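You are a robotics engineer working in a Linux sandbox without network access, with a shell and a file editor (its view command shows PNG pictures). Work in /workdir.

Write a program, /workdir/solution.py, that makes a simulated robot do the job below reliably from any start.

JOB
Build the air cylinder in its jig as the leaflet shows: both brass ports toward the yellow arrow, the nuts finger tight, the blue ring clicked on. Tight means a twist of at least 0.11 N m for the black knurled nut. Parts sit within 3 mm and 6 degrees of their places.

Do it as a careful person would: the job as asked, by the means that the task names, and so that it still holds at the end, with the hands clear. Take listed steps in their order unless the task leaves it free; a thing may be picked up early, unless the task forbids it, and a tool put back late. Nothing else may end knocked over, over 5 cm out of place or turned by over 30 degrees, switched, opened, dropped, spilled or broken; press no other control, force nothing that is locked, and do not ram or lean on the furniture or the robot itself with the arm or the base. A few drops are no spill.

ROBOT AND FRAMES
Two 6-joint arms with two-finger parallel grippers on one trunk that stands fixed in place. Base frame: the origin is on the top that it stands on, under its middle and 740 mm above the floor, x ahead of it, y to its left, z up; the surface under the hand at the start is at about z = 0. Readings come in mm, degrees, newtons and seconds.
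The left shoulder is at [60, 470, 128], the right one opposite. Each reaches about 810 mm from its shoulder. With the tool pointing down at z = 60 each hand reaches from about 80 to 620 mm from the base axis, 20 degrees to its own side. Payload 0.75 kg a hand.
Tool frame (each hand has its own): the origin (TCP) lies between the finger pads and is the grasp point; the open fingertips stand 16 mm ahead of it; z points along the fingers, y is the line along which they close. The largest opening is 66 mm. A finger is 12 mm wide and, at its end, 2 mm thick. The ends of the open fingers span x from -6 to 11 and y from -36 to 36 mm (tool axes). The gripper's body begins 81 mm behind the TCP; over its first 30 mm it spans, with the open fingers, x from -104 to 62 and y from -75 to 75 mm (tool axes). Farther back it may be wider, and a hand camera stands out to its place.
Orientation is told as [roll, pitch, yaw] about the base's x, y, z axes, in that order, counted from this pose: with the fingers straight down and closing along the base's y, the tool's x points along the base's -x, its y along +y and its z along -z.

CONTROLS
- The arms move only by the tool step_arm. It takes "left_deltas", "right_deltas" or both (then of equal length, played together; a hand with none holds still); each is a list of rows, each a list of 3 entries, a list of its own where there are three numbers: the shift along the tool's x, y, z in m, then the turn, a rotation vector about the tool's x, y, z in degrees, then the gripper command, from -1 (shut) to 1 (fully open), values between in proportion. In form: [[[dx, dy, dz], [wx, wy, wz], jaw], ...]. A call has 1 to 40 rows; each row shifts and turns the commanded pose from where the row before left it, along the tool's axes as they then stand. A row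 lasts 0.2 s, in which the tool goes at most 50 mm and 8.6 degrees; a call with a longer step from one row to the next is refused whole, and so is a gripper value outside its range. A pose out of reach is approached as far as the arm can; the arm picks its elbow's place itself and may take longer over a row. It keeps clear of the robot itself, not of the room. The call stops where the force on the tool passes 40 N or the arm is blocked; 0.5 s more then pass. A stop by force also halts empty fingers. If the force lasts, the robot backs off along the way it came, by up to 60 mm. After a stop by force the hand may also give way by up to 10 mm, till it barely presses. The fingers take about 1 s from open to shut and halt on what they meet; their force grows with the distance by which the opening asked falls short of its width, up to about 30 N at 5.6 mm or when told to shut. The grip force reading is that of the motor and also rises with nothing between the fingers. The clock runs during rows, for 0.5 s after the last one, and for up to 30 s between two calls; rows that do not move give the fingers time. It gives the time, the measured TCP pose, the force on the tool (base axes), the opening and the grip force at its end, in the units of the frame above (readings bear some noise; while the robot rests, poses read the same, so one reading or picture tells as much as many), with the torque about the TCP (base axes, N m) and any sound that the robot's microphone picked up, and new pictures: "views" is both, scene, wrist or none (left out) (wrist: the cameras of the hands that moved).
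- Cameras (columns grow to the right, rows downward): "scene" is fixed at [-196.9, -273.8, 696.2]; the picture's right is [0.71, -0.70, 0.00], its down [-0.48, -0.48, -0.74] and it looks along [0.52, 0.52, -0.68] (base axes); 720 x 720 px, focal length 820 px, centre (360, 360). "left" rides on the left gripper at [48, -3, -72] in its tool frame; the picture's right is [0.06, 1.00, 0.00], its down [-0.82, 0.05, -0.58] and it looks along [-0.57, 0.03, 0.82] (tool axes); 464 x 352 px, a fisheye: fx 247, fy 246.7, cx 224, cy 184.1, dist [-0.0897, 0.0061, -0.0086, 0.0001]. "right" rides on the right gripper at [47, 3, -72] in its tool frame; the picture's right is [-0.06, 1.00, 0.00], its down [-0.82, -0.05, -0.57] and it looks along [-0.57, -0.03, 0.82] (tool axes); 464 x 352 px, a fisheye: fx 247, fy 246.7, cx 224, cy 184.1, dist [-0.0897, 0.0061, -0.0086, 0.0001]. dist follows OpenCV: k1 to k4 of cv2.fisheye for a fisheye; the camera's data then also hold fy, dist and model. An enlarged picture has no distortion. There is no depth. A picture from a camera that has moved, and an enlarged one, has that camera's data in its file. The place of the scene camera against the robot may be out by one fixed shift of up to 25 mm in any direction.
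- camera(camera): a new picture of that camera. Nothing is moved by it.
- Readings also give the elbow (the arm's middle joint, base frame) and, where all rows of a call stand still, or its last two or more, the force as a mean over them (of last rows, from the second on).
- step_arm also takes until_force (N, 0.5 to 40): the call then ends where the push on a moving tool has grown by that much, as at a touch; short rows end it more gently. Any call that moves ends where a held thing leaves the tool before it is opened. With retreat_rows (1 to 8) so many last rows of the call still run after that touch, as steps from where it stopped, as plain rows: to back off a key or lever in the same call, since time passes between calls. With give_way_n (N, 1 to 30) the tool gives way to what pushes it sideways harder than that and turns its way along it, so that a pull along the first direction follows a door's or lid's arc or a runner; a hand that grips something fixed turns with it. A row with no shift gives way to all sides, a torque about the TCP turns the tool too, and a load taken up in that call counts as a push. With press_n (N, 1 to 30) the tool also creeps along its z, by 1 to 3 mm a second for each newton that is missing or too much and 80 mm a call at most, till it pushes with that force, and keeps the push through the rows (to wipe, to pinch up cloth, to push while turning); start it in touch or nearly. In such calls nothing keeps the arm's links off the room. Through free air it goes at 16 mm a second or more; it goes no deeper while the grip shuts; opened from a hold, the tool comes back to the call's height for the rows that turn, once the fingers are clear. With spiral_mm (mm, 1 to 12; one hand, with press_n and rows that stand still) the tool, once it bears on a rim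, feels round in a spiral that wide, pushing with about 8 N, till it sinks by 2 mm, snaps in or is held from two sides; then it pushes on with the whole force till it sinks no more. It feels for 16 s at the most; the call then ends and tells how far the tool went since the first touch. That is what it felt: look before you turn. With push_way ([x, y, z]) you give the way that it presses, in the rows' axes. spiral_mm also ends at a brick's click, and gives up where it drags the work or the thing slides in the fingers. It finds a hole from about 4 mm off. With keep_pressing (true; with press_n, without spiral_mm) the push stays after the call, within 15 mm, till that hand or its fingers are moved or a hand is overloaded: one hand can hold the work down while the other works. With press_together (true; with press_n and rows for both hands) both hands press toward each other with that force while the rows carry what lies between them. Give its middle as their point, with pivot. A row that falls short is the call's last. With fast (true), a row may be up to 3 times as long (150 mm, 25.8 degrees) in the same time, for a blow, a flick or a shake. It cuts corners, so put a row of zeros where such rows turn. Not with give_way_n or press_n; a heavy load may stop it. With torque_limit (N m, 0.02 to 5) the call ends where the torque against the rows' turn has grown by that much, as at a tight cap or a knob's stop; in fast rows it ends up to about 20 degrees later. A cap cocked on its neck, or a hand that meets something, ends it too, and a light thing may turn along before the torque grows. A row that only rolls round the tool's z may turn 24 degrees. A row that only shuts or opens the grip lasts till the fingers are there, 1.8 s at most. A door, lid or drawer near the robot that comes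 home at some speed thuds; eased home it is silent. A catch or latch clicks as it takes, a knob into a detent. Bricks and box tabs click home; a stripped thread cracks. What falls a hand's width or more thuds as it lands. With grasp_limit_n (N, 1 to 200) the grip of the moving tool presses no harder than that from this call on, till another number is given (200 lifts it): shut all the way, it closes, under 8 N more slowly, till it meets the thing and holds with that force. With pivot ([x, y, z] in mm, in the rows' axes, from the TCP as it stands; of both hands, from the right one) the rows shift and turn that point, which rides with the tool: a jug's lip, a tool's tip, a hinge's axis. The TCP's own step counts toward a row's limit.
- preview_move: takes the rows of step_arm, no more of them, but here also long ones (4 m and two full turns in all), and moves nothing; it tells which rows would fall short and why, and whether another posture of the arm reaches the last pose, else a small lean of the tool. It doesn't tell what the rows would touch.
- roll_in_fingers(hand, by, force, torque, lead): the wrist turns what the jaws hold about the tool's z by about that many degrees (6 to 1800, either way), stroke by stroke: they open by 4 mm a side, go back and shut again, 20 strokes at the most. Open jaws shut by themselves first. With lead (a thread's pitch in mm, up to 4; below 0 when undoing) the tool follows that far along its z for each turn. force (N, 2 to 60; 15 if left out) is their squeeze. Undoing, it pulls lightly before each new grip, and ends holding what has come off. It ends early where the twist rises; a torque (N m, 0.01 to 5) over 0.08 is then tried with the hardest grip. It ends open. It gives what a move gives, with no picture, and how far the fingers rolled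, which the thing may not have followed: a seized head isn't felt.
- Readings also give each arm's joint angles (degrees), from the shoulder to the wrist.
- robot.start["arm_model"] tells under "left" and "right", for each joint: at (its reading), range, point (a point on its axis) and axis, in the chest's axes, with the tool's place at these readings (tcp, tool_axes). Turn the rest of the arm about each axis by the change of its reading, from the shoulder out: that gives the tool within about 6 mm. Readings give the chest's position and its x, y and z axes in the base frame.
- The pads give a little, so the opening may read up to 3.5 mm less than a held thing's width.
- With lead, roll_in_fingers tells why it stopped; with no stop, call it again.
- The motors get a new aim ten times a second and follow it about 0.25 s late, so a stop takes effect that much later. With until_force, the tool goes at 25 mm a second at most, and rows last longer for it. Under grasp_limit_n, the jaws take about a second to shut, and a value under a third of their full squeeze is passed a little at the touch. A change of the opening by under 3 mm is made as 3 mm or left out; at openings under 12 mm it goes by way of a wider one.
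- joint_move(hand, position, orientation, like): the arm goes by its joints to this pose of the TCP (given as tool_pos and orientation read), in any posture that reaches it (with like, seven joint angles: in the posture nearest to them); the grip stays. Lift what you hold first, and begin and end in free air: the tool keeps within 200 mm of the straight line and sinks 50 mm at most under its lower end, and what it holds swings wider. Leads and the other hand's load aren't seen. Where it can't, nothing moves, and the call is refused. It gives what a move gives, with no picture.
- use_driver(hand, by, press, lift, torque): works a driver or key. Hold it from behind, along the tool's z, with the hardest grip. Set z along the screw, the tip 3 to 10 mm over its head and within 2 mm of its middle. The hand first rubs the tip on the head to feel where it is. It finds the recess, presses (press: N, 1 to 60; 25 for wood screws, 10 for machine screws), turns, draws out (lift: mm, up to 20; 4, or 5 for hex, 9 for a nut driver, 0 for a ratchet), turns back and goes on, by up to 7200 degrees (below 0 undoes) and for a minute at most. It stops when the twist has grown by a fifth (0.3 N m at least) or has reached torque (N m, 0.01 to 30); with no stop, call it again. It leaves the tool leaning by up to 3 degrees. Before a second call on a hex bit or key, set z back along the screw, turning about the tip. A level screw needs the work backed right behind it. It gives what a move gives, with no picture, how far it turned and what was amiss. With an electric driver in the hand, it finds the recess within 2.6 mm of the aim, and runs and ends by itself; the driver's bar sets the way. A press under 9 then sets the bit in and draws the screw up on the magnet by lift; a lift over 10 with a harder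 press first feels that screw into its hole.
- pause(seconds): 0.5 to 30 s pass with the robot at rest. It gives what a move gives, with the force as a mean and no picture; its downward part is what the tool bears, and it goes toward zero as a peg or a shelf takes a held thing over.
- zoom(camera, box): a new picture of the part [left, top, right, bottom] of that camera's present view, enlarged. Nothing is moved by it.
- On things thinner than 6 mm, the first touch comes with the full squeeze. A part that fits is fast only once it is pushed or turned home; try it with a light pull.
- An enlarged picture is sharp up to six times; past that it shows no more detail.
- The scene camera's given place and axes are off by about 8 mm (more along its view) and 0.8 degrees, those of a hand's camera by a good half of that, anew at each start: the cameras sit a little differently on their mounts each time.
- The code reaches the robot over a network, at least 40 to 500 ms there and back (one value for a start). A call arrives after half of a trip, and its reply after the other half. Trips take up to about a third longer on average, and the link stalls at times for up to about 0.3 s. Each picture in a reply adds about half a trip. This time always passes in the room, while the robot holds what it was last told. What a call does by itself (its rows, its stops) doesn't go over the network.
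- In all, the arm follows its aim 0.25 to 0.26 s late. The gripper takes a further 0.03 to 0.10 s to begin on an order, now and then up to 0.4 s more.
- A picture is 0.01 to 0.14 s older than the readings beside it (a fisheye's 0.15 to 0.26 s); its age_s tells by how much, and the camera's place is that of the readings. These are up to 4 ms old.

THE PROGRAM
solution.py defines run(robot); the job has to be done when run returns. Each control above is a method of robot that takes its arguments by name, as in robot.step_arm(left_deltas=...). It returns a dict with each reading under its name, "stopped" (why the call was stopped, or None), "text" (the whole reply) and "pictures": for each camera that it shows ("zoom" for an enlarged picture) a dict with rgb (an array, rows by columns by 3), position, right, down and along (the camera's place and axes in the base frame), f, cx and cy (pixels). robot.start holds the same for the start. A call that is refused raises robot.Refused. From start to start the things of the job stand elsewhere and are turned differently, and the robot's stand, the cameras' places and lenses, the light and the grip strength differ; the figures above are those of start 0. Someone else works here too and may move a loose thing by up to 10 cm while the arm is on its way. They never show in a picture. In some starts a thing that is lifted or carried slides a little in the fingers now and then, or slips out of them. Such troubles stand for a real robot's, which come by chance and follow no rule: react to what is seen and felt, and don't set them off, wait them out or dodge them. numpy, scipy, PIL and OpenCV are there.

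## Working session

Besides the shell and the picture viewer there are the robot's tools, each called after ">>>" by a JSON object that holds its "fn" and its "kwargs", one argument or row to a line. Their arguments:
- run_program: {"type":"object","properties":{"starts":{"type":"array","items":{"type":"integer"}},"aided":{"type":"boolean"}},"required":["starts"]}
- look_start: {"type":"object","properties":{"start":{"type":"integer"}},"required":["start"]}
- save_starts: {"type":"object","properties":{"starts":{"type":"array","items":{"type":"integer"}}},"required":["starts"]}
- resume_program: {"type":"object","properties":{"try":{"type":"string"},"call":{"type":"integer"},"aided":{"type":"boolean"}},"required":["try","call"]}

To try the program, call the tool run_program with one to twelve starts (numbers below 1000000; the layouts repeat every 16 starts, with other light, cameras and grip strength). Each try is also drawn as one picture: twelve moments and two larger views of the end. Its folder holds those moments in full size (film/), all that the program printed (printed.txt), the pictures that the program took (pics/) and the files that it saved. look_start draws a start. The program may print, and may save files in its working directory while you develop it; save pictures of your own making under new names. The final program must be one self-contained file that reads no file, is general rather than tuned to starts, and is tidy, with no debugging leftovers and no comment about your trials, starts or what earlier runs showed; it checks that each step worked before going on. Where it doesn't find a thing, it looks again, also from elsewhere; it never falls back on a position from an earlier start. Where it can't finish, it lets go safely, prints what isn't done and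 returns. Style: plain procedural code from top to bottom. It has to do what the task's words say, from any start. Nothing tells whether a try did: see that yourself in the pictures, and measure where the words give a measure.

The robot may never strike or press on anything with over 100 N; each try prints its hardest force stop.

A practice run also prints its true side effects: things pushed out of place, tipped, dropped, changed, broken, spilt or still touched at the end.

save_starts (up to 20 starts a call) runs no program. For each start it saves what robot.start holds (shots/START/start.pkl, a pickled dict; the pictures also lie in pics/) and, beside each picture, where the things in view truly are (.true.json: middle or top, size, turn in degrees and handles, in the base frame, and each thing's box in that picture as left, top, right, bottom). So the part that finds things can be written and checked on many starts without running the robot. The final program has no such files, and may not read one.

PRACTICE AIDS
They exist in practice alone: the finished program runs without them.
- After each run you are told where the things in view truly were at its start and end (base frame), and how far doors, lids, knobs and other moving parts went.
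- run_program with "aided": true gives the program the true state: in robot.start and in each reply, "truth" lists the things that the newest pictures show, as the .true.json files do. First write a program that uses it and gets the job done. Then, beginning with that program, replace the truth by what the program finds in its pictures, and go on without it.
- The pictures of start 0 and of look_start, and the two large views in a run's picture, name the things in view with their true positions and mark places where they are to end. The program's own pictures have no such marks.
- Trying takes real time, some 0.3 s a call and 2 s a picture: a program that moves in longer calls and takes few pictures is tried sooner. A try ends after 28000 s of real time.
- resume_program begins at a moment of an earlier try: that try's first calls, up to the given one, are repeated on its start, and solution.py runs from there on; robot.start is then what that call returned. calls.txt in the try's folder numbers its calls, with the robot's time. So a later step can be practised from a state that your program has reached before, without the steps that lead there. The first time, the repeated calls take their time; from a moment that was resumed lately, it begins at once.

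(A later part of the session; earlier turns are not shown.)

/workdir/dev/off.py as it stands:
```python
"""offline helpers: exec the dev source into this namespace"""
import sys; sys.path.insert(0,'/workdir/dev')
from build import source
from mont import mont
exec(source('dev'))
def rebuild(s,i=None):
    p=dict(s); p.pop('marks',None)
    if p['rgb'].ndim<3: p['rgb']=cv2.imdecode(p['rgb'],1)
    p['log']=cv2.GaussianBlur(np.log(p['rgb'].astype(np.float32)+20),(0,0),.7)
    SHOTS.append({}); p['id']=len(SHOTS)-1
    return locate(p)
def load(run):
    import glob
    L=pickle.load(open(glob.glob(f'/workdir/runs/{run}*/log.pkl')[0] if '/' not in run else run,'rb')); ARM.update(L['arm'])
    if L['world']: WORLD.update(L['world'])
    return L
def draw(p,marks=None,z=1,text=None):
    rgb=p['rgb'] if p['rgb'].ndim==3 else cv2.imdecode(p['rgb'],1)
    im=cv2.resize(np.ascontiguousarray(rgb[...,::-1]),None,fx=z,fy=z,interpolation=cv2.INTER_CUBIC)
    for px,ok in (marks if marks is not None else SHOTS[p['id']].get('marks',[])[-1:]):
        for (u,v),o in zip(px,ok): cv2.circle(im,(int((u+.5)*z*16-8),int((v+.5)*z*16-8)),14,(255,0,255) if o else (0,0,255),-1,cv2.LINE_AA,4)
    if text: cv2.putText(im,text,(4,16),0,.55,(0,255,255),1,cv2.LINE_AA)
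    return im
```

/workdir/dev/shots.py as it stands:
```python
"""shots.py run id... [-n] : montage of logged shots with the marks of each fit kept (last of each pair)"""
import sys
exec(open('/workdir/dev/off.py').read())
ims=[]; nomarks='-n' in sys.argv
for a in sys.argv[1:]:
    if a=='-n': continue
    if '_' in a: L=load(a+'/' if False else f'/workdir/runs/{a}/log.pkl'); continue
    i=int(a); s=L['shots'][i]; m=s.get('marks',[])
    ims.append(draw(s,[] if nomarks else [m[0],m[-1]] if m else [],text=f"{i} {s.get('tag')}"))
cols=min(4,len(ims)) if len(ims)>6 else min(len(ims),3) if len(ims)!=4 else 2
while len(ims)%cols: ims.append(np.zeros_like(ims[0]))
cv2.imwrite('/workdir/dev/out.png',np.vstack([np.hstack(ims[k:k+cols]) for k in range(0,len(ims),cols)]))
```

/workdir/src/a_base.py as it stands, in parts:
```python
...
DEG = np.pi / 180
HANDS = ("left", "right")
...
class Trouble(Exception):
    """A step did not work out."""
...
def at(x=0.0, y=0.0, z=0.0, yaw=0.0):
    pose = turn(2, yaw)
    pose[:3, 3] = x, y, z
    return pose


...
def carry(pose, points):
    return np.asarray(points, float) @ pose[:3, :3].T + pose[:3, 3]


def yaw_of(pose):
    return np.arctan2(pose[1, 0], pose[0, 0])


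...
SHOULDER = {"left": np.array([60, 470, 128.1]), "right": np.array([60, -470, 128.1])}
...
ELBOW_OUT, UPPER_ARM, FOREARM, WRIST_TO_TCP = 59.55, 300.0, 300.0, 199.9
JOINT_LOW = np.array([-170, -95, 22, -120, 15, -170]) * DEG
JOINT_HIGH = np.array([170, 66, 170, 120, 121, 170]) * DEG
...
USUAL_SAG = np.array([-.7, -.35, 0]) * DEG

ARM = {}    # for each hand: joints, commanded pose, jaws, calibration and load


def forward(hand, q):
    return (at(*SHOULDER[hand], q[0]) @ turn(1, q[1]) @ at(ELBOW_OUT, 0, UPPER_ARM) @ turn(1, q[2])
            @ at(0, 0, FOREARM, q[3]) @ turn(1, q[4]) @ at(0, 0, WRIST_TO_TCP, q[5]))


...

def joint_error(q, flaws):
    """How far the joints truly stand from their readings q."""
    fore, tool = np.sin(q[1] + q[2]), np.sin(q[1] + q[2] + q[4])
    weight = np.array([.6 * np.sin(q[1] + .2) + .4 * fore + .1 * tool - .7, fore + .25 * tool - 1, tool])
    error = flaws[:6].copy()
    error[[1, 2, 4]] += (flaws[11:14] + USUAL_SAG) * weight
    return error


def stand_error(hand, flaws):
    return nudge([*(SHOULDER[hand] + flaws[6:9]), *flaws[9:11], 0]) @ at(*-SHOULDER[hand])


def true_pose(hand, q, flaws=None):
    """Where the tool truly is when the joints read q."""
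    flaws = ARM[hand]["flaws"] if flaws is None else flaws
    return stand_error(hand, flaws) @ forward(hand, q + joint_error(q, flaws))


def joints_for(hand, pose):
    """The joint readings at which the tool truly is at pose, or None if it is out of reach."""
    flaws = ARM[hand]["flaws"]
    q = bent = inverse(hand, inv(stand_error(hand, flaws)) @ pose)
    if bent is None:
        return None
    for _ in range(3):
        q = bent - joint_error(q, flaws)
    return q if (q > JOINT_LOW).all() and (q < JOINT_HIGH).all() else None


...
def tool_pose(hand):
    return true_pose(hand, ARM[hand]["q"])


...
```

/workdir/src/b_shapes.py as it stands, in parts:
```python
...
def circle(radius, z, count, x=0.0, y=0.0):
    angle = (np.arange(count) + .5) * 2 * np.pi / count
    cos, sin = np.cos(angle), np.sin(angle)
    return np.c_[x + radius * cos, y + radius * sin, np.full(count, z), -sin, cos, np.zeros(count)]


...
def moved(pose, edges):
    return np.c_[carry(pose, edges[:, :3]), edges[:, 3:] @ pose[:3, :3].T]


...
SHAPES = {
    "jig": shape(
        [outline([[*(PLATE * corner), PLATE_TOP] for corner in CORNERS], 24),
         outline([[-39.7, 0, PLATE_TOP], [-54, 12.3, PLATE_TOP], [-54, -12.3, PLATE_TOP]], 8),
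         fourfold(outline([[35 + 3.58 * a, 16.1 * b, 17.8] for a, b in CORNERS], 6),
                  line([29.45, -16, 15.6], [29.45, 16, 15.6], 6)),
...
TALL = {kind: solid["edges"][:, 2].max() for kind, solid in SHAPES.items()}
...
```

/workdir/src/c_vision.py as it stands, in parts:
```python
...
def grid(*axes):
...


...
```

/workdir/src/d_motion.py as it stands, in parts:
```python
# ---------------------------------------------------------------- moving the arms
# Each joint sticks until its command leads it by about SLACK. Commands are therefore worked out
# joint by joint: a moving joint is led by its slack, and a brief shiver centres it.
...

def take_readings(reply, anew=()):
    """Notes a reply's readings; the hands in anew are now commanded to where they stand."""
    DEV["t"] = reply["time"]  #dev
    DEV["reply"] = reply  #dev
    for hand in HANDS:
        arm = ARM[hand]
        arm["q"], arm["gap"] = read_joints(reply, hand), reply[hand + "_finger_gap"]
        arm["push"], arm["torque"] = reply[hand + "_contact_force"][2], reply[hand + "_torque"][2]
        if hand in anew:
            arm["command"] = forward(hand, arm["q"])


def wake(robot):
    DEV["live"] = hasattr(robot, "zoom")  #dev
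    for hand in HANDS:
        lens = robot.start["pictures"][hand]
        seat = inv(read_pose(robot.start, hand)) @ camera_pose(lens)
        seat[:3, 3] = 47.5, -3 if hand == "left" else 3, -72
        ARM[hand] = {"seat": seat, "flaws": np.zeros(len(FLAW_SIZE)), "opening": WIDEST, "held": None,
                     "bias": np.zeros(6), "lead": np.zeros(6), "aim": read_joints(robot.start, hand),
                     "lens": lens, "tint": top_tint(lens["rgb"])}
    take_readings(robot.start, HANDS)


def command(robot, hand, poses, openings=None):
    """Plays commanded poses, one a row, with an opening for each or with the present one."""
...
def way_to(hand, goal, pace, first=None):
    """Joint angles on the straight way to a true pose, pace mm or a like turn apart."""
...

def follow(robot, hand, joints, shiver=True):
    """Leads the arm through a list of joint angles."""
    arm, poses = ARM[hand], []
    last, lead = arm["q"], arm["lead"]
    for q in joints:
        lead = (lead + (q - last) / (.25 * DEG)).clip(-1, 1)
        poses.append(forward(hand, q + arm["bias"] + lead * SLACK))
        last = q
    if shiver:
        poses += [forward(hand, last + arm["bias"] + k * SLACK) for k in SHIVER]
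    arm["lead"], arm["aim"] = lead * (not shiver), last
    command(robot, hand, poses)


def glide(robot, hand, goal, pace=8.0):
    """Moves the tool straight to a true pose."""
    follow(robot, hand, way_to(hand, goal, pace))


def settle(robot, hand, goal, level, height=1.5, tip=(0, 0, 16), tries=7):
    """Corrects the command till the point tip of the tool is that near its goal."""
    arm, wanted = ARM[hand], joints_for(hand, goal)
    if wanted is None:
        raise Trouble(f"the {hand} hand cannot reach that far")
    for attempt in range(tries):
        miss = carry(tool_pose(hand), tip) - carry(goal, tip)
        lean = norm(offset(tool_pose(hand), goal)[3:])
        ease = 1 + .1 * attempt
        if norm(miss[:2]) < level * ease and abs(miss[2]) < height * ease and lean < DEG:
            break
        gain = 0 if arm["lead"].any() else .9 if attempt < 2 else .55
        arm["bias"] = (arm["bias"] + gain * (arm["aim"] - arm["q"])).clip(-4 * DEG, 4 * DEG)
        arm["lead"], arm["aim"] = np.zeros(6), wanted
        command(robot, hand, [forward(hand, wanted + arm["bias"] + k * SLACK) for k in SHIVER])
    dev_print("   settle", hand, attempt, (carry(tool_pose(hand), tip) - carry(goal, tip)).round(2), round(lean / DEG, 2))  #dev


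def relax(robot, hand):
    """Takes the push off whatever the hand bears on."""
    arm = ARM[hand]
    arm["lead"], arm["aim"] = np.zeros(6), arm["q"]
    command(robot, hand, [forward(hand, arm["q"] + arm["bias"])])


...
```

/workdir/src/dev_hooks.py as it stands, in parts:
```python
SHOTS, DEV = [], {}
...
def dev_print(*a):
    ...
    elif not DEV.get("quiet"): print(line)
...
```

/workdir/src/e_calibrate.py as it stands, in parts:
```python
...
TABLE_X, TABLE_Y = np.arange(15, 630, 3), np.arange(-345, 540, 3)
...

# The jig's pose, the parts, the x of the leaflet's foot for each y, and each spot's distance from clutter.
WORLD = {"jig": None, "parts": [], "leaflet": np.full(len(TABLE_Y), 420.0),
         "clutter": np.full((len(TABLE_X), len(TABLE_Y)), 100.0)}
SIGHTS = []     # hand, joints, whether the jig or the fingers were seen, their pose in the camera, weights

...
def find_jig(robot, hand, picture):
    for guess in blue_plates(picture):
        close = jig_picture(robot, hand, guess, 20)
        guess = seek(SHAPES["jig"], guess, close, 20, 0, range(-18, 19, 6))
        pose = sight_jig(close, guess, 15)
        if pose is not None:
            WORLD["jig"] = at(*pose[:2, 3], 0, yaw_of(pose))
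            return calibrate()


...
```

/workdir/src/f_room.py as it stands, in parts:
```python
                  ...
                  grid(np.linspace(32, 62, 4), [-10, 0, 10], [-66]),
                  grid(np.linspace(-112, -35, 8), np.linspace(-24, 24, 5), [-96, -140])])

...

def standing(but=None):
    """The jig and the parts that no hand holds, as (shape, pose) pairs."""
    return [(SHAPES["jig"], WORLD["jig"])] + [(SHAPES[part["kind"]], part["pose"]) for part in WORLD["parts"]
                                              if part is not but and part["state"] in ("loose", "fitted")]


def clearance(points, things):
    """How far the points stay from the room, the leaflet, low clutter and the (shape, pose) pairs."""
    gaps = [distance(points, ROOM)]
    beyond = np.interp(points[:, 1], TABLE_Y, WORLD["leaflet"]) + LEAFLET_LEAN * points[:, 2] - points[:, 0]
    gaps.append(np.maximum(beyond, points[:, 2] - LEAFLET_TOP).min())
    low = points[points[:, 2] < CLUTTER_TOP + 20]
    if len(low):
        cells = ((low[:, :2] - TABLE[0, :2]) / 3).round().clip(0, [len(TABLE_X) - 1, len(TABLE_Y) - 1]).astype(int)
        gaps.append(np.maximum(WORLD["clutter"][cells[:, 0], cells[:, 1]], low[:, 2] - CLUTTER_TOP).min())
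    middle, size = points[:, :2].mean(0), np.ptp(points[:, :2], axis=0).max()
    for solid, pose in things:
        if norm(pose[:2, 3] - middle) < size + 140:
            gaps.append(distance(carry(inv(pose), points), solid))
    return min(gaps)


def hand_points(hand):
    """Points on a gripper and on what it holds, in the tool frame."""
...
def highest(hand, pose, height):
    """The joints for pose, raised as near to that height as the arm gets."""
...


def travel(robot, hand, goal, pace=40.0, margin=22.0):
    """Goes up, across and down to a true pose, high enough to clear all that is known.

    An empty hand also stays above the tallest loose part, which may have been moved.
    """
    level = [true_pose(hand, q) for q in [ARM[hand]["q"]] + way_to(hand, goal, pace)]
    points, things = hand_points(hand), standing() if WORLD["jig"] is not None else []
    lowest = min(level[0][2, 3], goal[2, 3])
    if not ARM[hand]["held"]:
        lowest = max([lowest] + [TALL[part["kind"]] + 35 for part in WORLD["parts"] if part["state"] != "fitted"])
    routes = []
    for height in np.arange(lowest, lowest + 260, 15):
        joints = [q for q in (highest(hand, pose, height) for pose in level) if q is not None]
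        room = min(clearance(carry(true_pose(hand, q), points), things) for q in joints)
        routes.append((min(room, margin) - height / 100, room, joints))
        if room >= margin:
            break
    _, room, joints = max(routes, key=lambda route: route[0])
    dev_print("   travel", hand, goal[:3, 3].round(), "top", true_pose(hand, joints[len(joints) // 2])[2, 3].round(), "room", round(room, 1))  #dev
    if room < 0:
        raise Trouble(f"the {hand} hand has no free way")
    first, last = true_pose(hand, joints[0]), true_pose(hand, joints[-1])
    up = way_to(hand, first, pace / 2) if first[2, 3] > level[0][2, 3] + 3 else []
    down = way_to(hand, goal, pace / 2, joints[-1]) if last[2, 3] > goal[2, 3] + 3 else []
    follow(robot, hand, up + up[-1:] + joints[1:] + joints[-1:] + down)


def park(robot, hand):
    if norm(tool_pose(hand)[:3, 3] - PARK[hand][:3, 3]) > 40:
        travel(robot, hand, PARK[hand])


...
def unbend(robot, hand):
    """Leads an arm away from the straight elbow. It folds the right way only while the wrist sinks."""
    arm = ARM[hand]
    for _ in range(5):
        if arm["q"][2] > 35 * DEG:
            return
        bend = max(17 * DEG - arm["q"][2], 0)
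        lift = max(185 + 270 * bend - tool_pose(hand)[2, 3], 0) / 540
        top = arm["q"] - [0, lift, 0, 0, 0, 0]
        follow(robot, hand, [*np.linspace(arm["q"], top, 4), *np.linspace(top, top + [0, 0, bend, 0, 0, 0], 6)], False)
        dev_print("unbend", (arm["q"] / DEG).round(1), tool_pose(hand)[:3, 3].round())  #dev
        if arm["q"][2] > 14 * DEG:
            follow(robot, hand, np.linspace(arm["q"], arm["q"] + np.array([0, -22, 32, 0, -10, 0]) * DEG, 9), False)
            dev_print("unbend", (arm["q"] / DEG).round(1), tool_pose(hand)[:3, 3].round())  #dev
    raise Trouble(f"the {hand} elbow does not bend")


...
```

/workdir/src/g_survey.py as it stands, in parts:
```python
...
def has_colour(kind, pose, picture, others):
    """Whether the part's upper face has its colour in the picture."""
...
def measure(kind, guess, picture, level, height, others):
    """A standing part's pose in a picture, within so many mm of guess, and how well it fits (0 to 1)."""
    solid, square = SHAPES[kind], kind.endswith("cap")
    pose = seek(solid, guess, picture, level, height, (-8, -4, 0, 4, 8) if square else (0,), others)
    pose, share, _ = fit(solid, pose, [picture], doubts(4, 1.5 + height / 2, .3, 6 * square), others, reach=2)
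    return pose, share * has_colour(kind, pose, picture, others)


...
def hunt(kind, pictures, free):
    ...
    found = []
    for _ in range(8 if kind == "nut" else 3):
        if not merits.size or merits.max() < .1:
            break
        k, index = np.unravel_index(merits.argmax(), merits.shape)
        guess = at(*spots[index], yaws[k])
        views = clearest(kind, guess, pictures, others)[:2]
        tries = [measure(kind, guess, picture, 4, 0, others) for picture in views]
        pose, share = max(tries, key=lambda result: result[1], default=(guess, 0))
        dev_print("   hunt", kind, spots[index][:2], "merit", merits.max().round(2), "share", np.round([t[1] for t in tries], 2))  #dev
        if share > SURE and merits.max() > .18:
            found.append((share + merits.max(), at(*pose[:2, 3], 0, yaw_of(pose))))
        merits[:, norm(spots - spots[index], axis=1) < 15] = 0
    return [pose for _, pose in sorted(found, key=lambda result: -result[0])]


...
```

```bash
cd /workdir && cat dev/t_plan.py; cat dev/truth.py | head -30; sed -n '/plan end cap/,/plan barrel/p' runs/023_start10/log.txt | cut -c1-170 | head -30; grep -B8 -A2 "cannot be made out" runs/023_start13/log.txt | cut -c1-170
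```

```text
exec(open('/workdir/dev/off.py').read())
from truth import layout
r=pickle.load(open('shots/3/start.pkl','rb'))
class R: start=r
wake(R); DEV['quiet']=True
JIG={1:(253,-13),2:(253,85),3:(203,35),4:(203,35),10:(203,35),14:(203,35)}
for st in map(int,sys.argv[1:]) if sys.argv[1:] else range(16):
    WORLD['leaflet'][:]=600
    WORLD['jig']=at(*JIG.get(st,(253,37))); WORLD['work']=raised(WORLD['jig'],PLATE_TOP); t=time.time()
    WORLD['parts']=[dict(kind=k,pose=at(*xy,0,st*1.3),state='loose') for k,xy in layout(st)]; out=[]
    for part in WORLD['parts']:
        kind=part['kind']
        task = ([WORLD["work"] @ seat for seat in seats(kind)], PLATE_TOP + NARROWS[kind][0] + 20, (0,) if kind == "nut" else LEANS, .6 * STROKE * (kind == "nut"))
        way=plan(part,part['pose'],*task); s=''
        if way is None:
            try: w=plan_relay(part,*task)
            except Trouble: out.append(kind+':NONE'); continue
            s=f"{w[0][0]}{round(180-tilt_of(w[1])/DEG)}>{w[3][:2,3].astype(int)}"; part['pose']=w[3]; way=plan(part,part['pose'],*task)
        room=clearance(carry(way[2]@way[1],np.vstack([finger_points(GRASPS[kind][3]),BODY])),standing(part))
        out.append(f"{kind[0]}:{s}{way[0][0]}{round(180-tilt_of(way[1])/DEG)}"+(f"(r{room:.0f})" if room<6 else "")); part.update(state='fitted',pose=way[3],seat=inv(WORLD['work'])@way[3],proud=0)
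    print(st,f'{time.time()-t:.0f}s',*out,flush=True)
import json,re
NAMES={'tie-rod end cap':'end cap','cylinder barrel':'barrel','piston':'piston','front cap':'front cap','black knurled nut':'nut','blue wiper ring':'ring'}
LAY="""0 E(321,376) B(154,11) P(241,-60) F(366,-167) n(240,175)(406,-61)(361,196)(122,78) R(81,86); 1 E(251,333) B(322,112) P(323,-109) F(84,-119) n(340,61)(390,200)(271,79)(418,123) R(231,-195); 2 E(394,220) B(173,113) P(392,404) F(354,53) n(315,479)(240,-26)(452,390)(436,85) R(360,-72); 3 E(50,-95) B(146,-66) P(374,186) F(325,88) n(248,-60)(108,15)(368,274)(174,145) R(226,190); 4 E(239,139) B(101,36) P(92,228) F(314,-144) n(338,288)(374,287)(356,231)(321,328) R(148,-84); 5 E(305,418) B(426,3) P(245,-69) F(347,-116) n(319,112)(445,216)(133,258)(362,64) R(391,-199); 6 E(382,37) B(364,-134) P(256,133) F(108,74) n(104,227)(143,356)(366,267)(546,233) R(127,-45); 7 E(375,-86) B(396,26) P(255,423) F(269,-126) n(108,30)(92,192)(237,104)(347,288) R(491,64); 8 E(223,182) B(394,17) P(492,306) F(302,-106) n(254,443)(140,1)(143,320)(355,348) R(173,-121); 9 E(343,59) B(415,-19) P(347,227) F(224,-91) n(248,140)(349,343)(205,206)(289,354) R(184,9); 10 E(71,99) B(349,134) P(117,178) F(196,-192) n(103,237)(313,258)(267,369)(317,-46) R(288,30); 11 E(390,-46) B(293,-156) P(223,388) F(176,-132) n(261,159)(155,42)(142,106)(361,134) R(396,89); 12 E(291,154) B(368,-19) P(84,77) F(427,88) n(346,45)(305,-66)(180,266)(185,205) R(192,-166); 13 E(353,-28) B(272,-213) P(84,233) F(80,-83) n(266,147)(281,-97)(142,232)(286,191) R(339,129); 14 E(186,172) B(288,35) P(365,90) F(304,-104) n(137,114)(281,358)(106,238)(258,211) R(193,-68); 15 E(115,281) B(168,-235) P(333,30) F(195,-133) n(407,361)(363,131)(222,193)(195,423) R(193,116)"""
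def layout(s):
    v=[tuple(map(int,m)) for m in re.findall(r'\((-?\d+),(-?\d+)\)',LAY.split(';')[s%16])]
    return list(zip(['end cap','barrel','piston','front cap']+['nut']*4+['ring'],v))
[121] plan end cap left lean 0 yaw -1
[121]    travel right [ 260. -400.  240.] top 244.0 room 78.7
[159]    travel left [ 90.  92. 155.] top 199.0 room 23.5
[165]    sight end cap 40 0.84 [-0.7 -0.1  0.2] [ 0.3  0.1 -0. ]
[168]    settle left 1 [ 0.84 -1.41  0.69] 0.24
[172]    sight end cap 41 0.87 [-0.  -0.2  0. ] [ 0.4  0.1 -0. ]
[178]    settle left 2 [0.59 0.47 0.22] 0.05
[180] picked end cap gap 49.2 in hand [-0.5  0.   0.2] grip 33.2
[183]    travel left [183.  32. 105.] top 100.0 room -4.3
[183] TROUBLE insert end cap | the left hand has no free way | call 73
[183]    TRUTH [('cap', 72, 103, 83, 75, 1), ('barrel', 349, 134, 32, 7, 0), ('piston', 117, 178, 62, 15, 0), ('cap', 196, -192, 16, 106, 0), ('nut', 103, 237, 8, 105, 0)
[189]    travel left [399.  25.  96.] top 124.0 room 27.5
[196]    in hand end cap 42 0.9 0.9 [ 0.09 -0.06 -0.06] [ 0.3 -0.  -0.5] gap 49.2
[212] plan end cap left lean 0 yaw 179
[214]    travel left [362.  33. 155.] top 158.0 room 15.0
[224]    sight end cap 43 0.87 [-2.3  2.3  1.4] [ 0.1 -0.5 -0.1]
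[230]    settle left 2 [ 0.75 -0.2   2.35] 0.51
[234]    sight end cap 44 0.92 [-0.6 -0.1  0.1] [ 0.1 -0.5  0.1]
[249]    settle left 6 [-0.87  0.79  0.22] 0.05
[251] picked end cap gap 49.2 in hand [-1.   0.   0.2] grip 32.7
[254]    travel left [224.  31. 105.] top 124.0 room 36.2
[263]    in hand end cap 45 0.88 0.89 [0.53 0.33 0.05] [-0.3 -0.3  0.4] gap 49.2
[263]    work 45 0.94 0.94 [-0.45  1.05 -0.14] [ 0.1  0.  -0.1]
[263]   held end cap 18 [ 0.08  4.3  -0.17] [ 0.3  0.3 -0.5] Fz -4.4
[269]    settle left 2 [0.94 1.04 0.72] 0.2
[269]    in hand end cap 46 0.87 0.87 [ 0.11 -0.03  0.  ] [0.  0.1 0. ] gap 49.2
[269]    work 46 0.95 0.94 [ 0.5  -0.76 -0.01] [ 0.1 -0.  -0. ]
[269]   held end cap 18 [0.55 1.83 0.72] [-0.1 -0.3 -0.1] Fz -2.7
[273]    in hand end cap 47 0.87 0.87 [ 0.05  0.01 -0.  ] [ 0.  0. -0.] gap 49.2
[273]    work 47 0.91 0.91 [ 0.12 -0.66  0.12] [ 0. -0.  0.]
[439]    sight front cap 64 0.93 [-0.5 -0.5 -0.2] [ 0.1 -0.1 -0.2]
[448]    settle left 3 [ 0.08 -0.15  0.43] 0.19
[451]    sight front cap 65 0.95 [-0.   0.   0.6] [ 0.1 -0.2 -0.1]
[467]    settle left 6 [-0.75 -0.52  0.7 ] 0.2
[468] picked front cap gap 57.4 in hand [-1.1  0.   0.4] grip 28.2
[472]    travel left [259.  31. 202.] top 207.0 room 26.4
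[480]    in hand front cap 66 0.93 0.93 [ 0.03  0.2  -0.05] [-0.2 -0.7 -0.2] gap 57.4
[480]    work 66 0.0 0.0 [0. 0. 0.] [0. 0. 0.]
[480] TROUBLE insert front cap | the work cannot be made out | call 183
[480]    TRUTH [('cap', 252, 35, 70, -89, 0), ('barrel', 254, 35, 66, 143, 0), ('piston', 254, 34, 101, 49, 0), ('cap', 251, 33, 192, -90, 0), ('nut', 266, 147, 8, -57, 0
[486]    travel left [115.  90.  49.] top 214.0 room 33.5
```

```bash
cd /workdir && python3 dev/shots.py 023_start13 66 023_start10 40 41 023_start12 $(grep "held front cap" -B2 runs/023_start12/log.txt | grep "work" | head -1 | awk '{print $3}') -n; grep -n "front cap" runs/023_start13/log.txt | cut -c1-140 | sed -n '8,40p'
```

```text
150:[424] plan front cap left lean 20 yaw -1
153:[439]    sight front cap 64 0.93 [-0.5 -0.5 -0.2] [ 0.1 -0.1 -0.2]
155:[451]    sight front cap 65 0.95 [-0.   0.   0.6] [ 0.1 -0.2 -0.1]
157:[468] picked front cap gap 57.4 in hand [-1.1  0.   0.4] grip 28.2
159:[480]    in hand front cap 66 0.93 0.93 [ 0.03  0.2  -0.05] [-0.2 -0.7 -0.2] gap 57.4
161:[480] TROUBLE insert front cap | the work cannot be made out | call 183
164:[494]    in hand front cap 67 0.89 0.89 [-0.11  0.03  0.12] [-0.1 -0.1 -0.1] gap 57.4
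165:[510] plan front cap left lean 0 yaw -1
167:[516]    sight front cap 68 0.93 [ 0.2 -0.5  0.1] [ 0.1 -0.3  0.1]
169:[523]    sight front cap 69 0.92 [ 0.1  0.  -0.1] [ 0.1 -0.4  0. ]
171:[535] picked front cap gap 57.4 in hand [ 1.   0.  -0.2] grip 28.3
173:[547]    in hand front cap 70 0.9 0.9 [-0.44  0.11 -0.15] [-0.2 -0.7  0. ] gap 57.4
175:[547]   held front cap 162.0 [-1.57 -3.42  0.73] [ 0.6 -0.2 -1.3] Fz -1.4
177:[553]    in hand front cap 71 0.94 0.94 [-0.01  0.07  0.04] [-0.2 -0.  -0.1] gap 57.4
179:[553]   held front cap 162.0 [-0.57  1.05 -0.11] [ 0.2  0.3 -0.2] Fz -4.1
180:[556]    in hand front cap 72 0.92 0.92 [ 0.02 -0.   -0.  ] [-0.1  0.  -0. ] gap 57.4
182:[556]   held front cap 156.0 [ 1.46  1.36 -0.48] [0.3 0.1 0. ] Fz -3.1
184:[567]    in hand front cap 73 0.92 0.92 [-0.05  0.    0.05] [ 0. -0.  0.] gap 57.4
186:[567]   held front cap 119.0 [ 1.1  -0.28  5.1 ] [-0.2 -0.3  0. ] Fz -4.0
188:[578]    in hand front cap 74 0.91 0.91 [ 0.05 -0.02 -0.18] [ 0.4  0.  -0.1] gap 57.4
190:[578]   held front cap 83.0 [ 0.34 -0.39  0.03] [-0.7 -0.2  0.5] Fz -1.6
192:[586]   fitted front cap 75 0.96 [ 0.15  0.18 -0.24] [-0.3 -0.2  0.2] (252, 35, 109, -89, 0)
```

View /workdir/dev/out.png

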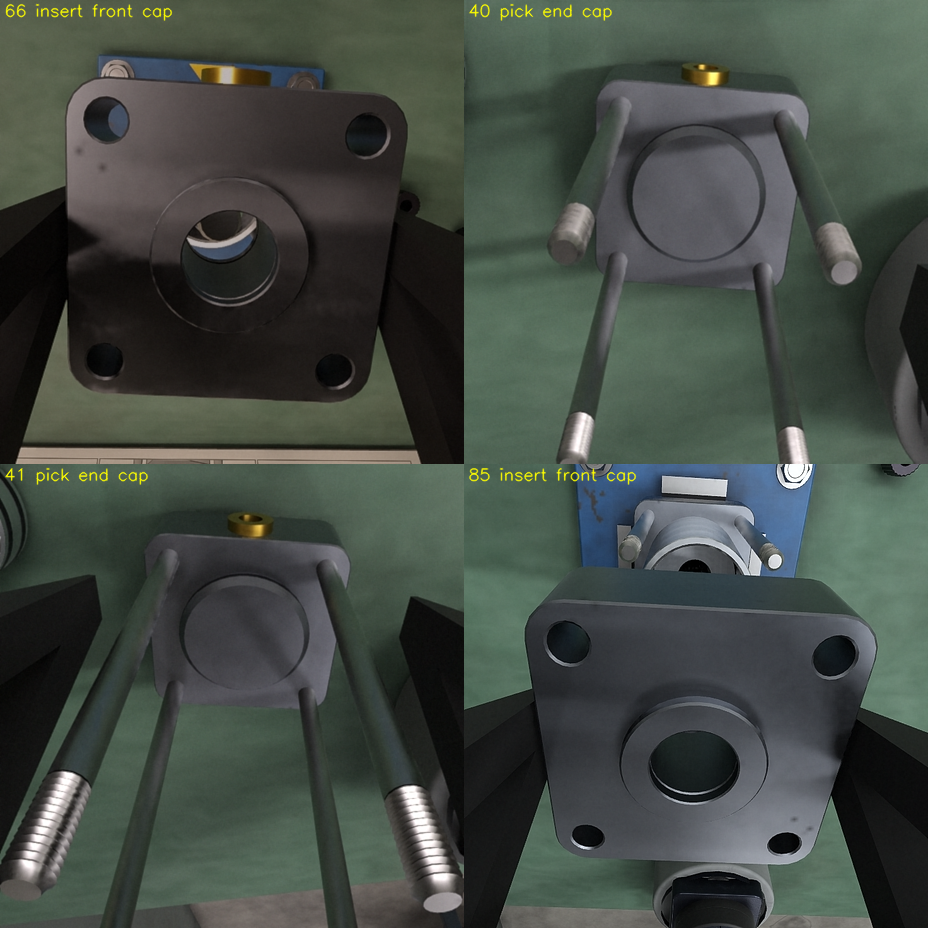

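```bash
cd /workdir
python3 - <<'E'
import re
def sub(f,a,b,n=1):
    s=open(f).read(); assert s.count(a)>=1,(f,a); open(f,'w').write(s.replace(a,b) if n==0 else s.replace(a,b,n))
def block(f,start,end,new):
    s=open(f).read(); a=s.index(start); b=s.index(end,a) if end else len(s); open(f,'w').write(s[:a]+new+s[b:])
f='src/a_base.py'
block(f,'def joint_error','def stand_error','''def own_weight(q):
    """How much of the arm's weight each joint bears, as a share of the most it ever does."""
    fore, tool = np.sin(q[1] + q[2]), np.sin(q[1] + q[2] + q[4])
    return np.array([0, .6 * np.sin(q[1] + .2) + .4 * fore + .1 * tool, fore + .25 * tool, 0, tool, 0])


def joint_error(q, flaws):
    """How far the joints truly stand from their readings q."""
    error = flaws[:6].copy()
    error[[1, 2, 4]] += (flaws[11:14] + USUAL_SAG) * (own_weight(q)[[1, 2, 4]] - [.7, 1, 0])
    return error


''')
sub(f,'''    return q if (q > JOINT_LOW).all() and (q < JOINT_HIGH).all() else None
''','''    behind = SHOULDER[hand][1] + UPPER_ARM * np.sin(q[0]) * np.sin(q[1])
    return q if (q > JOINT_LOW).all() and (q < JOINT_HIGH).all() and behind < WORLD["wall"] else None
''')
sub(f,'''ARM = {}    # for each hand: joints, commanded pose, jaws, calibration and load
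''','''ARM = {}    # for each hand: joints, commanded pose, jaws, calibration and load
WORLD = {}  # the jig's pose, the parts, and where the wall, the leaflet and low clutter are
''')
f='src/e_calibrate.py'
block(f,"# The jig's pose, the parts","SIGHTS =",'''WALL_BESIDE_JIG = 570   # how far to the left of the jig the upper arm may lean
''')
sub(f,'''            WORLD["jig"] = at(*pose[:2, 3], 0, yaw_of(pose))
''','''            WORLD.update(jig=at(*pose[:2, 3], 0, yaw_of(pose)), wall=pose[1, 3] + WALL_BESIDE_JIG)
''')
f='src/d_motion.py'
block(f,"# Each joint sticks","def take_readings",'''# Each joint is a spring that droops under the arm's weight and sticks until its command leads it by
# about SLACK. Commands are therefore worked out joint by joint: a moving joint is led by its slack,
# and a brief shiver centres it.

STIFFNESS = np.array([43, 265, 227, 10.4, 37, 10.4])    # N m a radian
DROOP = np.array([0, 1.5, .6, 0, 0, 0]) * DEG
SLACK = np.array([.26, .62, .5, .22, .17, .22]) * DEG
SHIVER = np.outer((1.5, -1.5, 1.4, -1.4, 1.2, -1.2, .7, 0), SLACK)
WIDEST = 66.0


''')
sub(f,'''    DEV["live"] = hasattr(robot, "zoom")  #dev
''','''    DEV["live"] = hasattr(robot, "zoom")  #dev
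    WORLD.update(jig=None, wall=555.0, leaflet=np.full(len(TABLE_Y), 420.0), parts=[],
                 clutter=np.full((len(TABLE_X), len(TABLE_Y)), 100.0))
''')
sub(f,'''    take_readings(robot.start, HANDS)

''','''    take_readings(robot.start)
    for hand in HANDS:
        ARM[hand]["command"] = order(hand, ARM[hand]["q"])


def order(hand, q, extra=0.0):
    """The pose to command for the joints to come to q."""
    return forward(hand, q - DROOP * own_weight(q) + ARM[hand]["bias"] + extra)

''')
block(f,'def follow','def glide','''def follow(robot, hand, joints, ending=SHIVER):
    """Leads the arm through a list of joint angles, and ends with rows of offsets from the last."""
    arm, poses = ARM[hand], []
    last, lead = arm["q"], arm["lead"]
    for q in joints:
        lead = (lead + (q - last) / (.25 * DEG)).clip(-1, 1)
        poses.append(order(hand, q, lead * SLACK))
        last = q
    arm["lead"], arm["aim"] = lead * (ending is not SHIVER), last
    command(robot, hand, poses + [order(hand, last, extra) for extra in ending])


''')
sub(f,'''[forward(hand, wanted + arm["bias"] + k * SLACK) for k in SHIVER]''','''[order(hand, wanted, extra) for extra in SHIVER]''')
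sub(f,'''[forward(hand, arm["q"] + arm["bias"])]''','''[order(hand, arm["q"])]''')
sub(f,'''def relax(''','''def press(robot, hand, goal, force, tip):
    """Lowers the tool toward a true pose and bears straight down on its point tip with about that force.

    The joints that bear no load shiver meanwhile, so that a chamfer can guide the tool.
    Gives the height at which the point has come to rest.
    """
    joints = way_to(hand, goal, 3)
    heights = [carry(forward(hand, joints[-1] + 1e-5 * unit), tip)[2] for unit in np.eye(7, 6)]
    levers = (heights[6] - np.array(heights[:6])) / 1e-5 / 1000
    bearing = np.abs(levers) > .1
    forces = np.r_[np.linspace(0, force, int(force / 3) + 2)[1:], np.full(len(SHIVER) - 2, force)]
    shivers = np.resize(SHIVER[:2], (len(forces), 6))
    shivers[-3:] = SHIVER[-3:]
    ending = np.outer(forces, levers / STIFFNESS) + np.where(bearing, np.sign(levers) * SLACK, shivers)
    follow(robot, hand, joints, ending)
    dev_print("   press", force, "F", DEV["reply"][hand + "_contact_force"], (carry(tool_pose(hand), tip) - carry(goal, tip)).round(2))  #dev
    return carry(tool_pose(hand), tip)[2]


def relax(''')
f='src/f_room.py'
sub(f,', False)',', ())',0)
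sub(f,'''                  grid(np.linspace(-112, -35, 8), np.linspace(-24, 24, 5), [-96, -140])])''','''                  grid(np.linspace(-112, -35, 8), np.linspace(-24, 24, 5), [-96, -140]),
                  *[circle(45, z, 10)[:, :3] for z in (-160, -230)]])''')
block(f,'def standing','def clearance','''def standing(but=None):
    """The jig and the parts that no hand holds, as (shape, pose) pairs."""
    parts = [part for part in WORLD["parts"] if part is not but and part["state"] in ("loose", "fitted")]
    jig = [] if WORLD["jig"] is None else [(SHAPES["jig"], WORLD["jig"])]
    return jig + [(SHAPES[part["kind"]], part["pose"]) for part in parts]


''')
block(f,'def travel','def park','''def level_routes(hand, goal, pace):
    """Lists of poses that lead to a goal: straight, turning last, turning first, and round about."""
    start = tool_pose(hand)
    middle = (start[:2, 3] + goal[:2, 3]) / 2
    stations = [(None, goal), (goal[:2, 3], start), (start[:2, 3], goal)]
    for spot, like in stations + list(itertools.product((middle + [90, 0], middle + [0, 90], middle - [0, 90]),
                                                        (start, goal))):
        station = like if spot is None else at(*(spot - like[:2, 3])) @ like
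        if joints_for(hand, station) is not None:
            joints = [ARM[hand]["q"]] + way_to(hand, station, pace)
            yield [true_pose(hand, q) for q in joints + ([] if spot is None else way_to(hand, goal, pace, joints[-1]))]


def travel(robot, hand, goal, pace=40.0, margin=22.0):
    """Goes up, across and down to a true pose, high enough to clear all that is known.

    An empty hand also stays above the tallest loose part, which may have been moved.
    """
    start, points, things = tool_pose(hand), hand_points(hand), standing()
    lowest = min(start[2, 3], goal[2, 3])
    if not ARM[hand]["held"]:
        lowest = max([lowest] + [TALL[part["kind"]] + 35 for part in WORLD["parts"] if part["state"] != "fitted"])
    if joints_for(hand, goal) is None:
        raise Trouble(f"the {hand} hand cannot reach that far")
    ends = min(clearance(carry(pose, points), []) for pose in (start, goal))
    routes = []
    for level in level_routes(hand, goal, pace):
        for height in np.arange(lowest, lowest + 260, 15):
            joints = [q for q in (highest(hand, pose, height) for pose in level) if q is not None]
            room = min(clearance(carry(true_pose(hand, q), points), things) for q in joints)
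            routes.append((min(room, margin) - height / 100 - len(joints) / 10, room, joints))
            if room >= margin:
                break
        if max(route[1] for route in routes) >= min(12, ends - 1):
            break
    _, room, joints = max(routes, key=lambda route: route[0])
    dev_print("   travel", hand, goal[:3, 3].round(), "top", true_pose(hand, joints[len(joints) // 2])[2, 3].round(), "room", round(room, 1), "routes", len(routes))  #dev
    if room < min(0, ends - 1):
        raise Trouble(f"the {hand} hand has no free way")
    first, last = true_pose(hand, joints[0]), true_pose(hand, joints[-1])
    up = way_to(hand, first, pace / 2) if first[2, 3] > start[2, 3] + 3 else []
    down = way_to(hand, goal, pace / 2, joints[-1]) if last[2, 3] > goal[2, 3] + 3 else []
    follow(robot, hand, up + up[-1:] + joints[1:] + joints[-1:] + down)


''')
f='src/g_survey.py'
sub(f,'''    return pose, share * has_colour(kind, pose, picture, others)
''','''    return pose, share
''')
sub(f,'''        pose, share = max(tries, key''','''        tries = [(pose, share * has_colour(kind, pose, view, others)) for (pose, share), view in zip(tries, views)]
        pose, share = max(tries, key''')
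E
grep -n "def command" -A3 src/d_motion.py | head; python3 -c "
import numpy as np; print(np.eye(7,6))" | tail -2
```

```text
46:def command(robot, hand, poses, openings=None):
47-    """Plays commanded poses, one a row, with an opening for each or with the present one."""
48-    arm, rows = ARM[hand], []
49-    for pose, opening in zip(poses, openings or itertools.repeat(arm["opening"])):
 [0. 0. 0. 0. 0. 1.]
 [0. 0. 0. 0. 0. 0.]]
```

```bash
cd /workdir; wc -l src/*.py; ls dev
```

```text
  188 src/a_base.py
  152 src/b_shapes.py
  228 src/c_vision.py
  148 src/d_motion.py
   46 src/dev_hooks.py
  110 src/e_calibrate.py
  159 src/f_room.py
  258 src/g_survey.py
   91 src/h_plan.py
   97 src/i_handle.py
  181 src/j_build.py
  105 src/k_finish.py
   78 src/l_run.py
 1841 total
an3.py
armerr.py
armerr2.py
armfit.py
build.py
dims.py
exp1.py
exp2.py
exp3.py
fing.py
fric.py
kin.py
mont.py
off.py
out
out.png
prof.py
rect.py
shots.py
t_cal.py
t_col.py
t_col2.py
t_det.py
t_fake.py
t_grip.py
t_hyst.py
t_hyst2.py
t_plan.py
t_scale.py
truth.py
vis0.py
x_grip.py
x_guard.py
x_hyst.py
x_main.py
x_nut.py
x_nut2.py
x_nut3.py
x_nut4.py
x_nut5.py
x_ring.py
x_ring2.py
x_survey.py
x_t.py
x_two.py
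x_util.py
```

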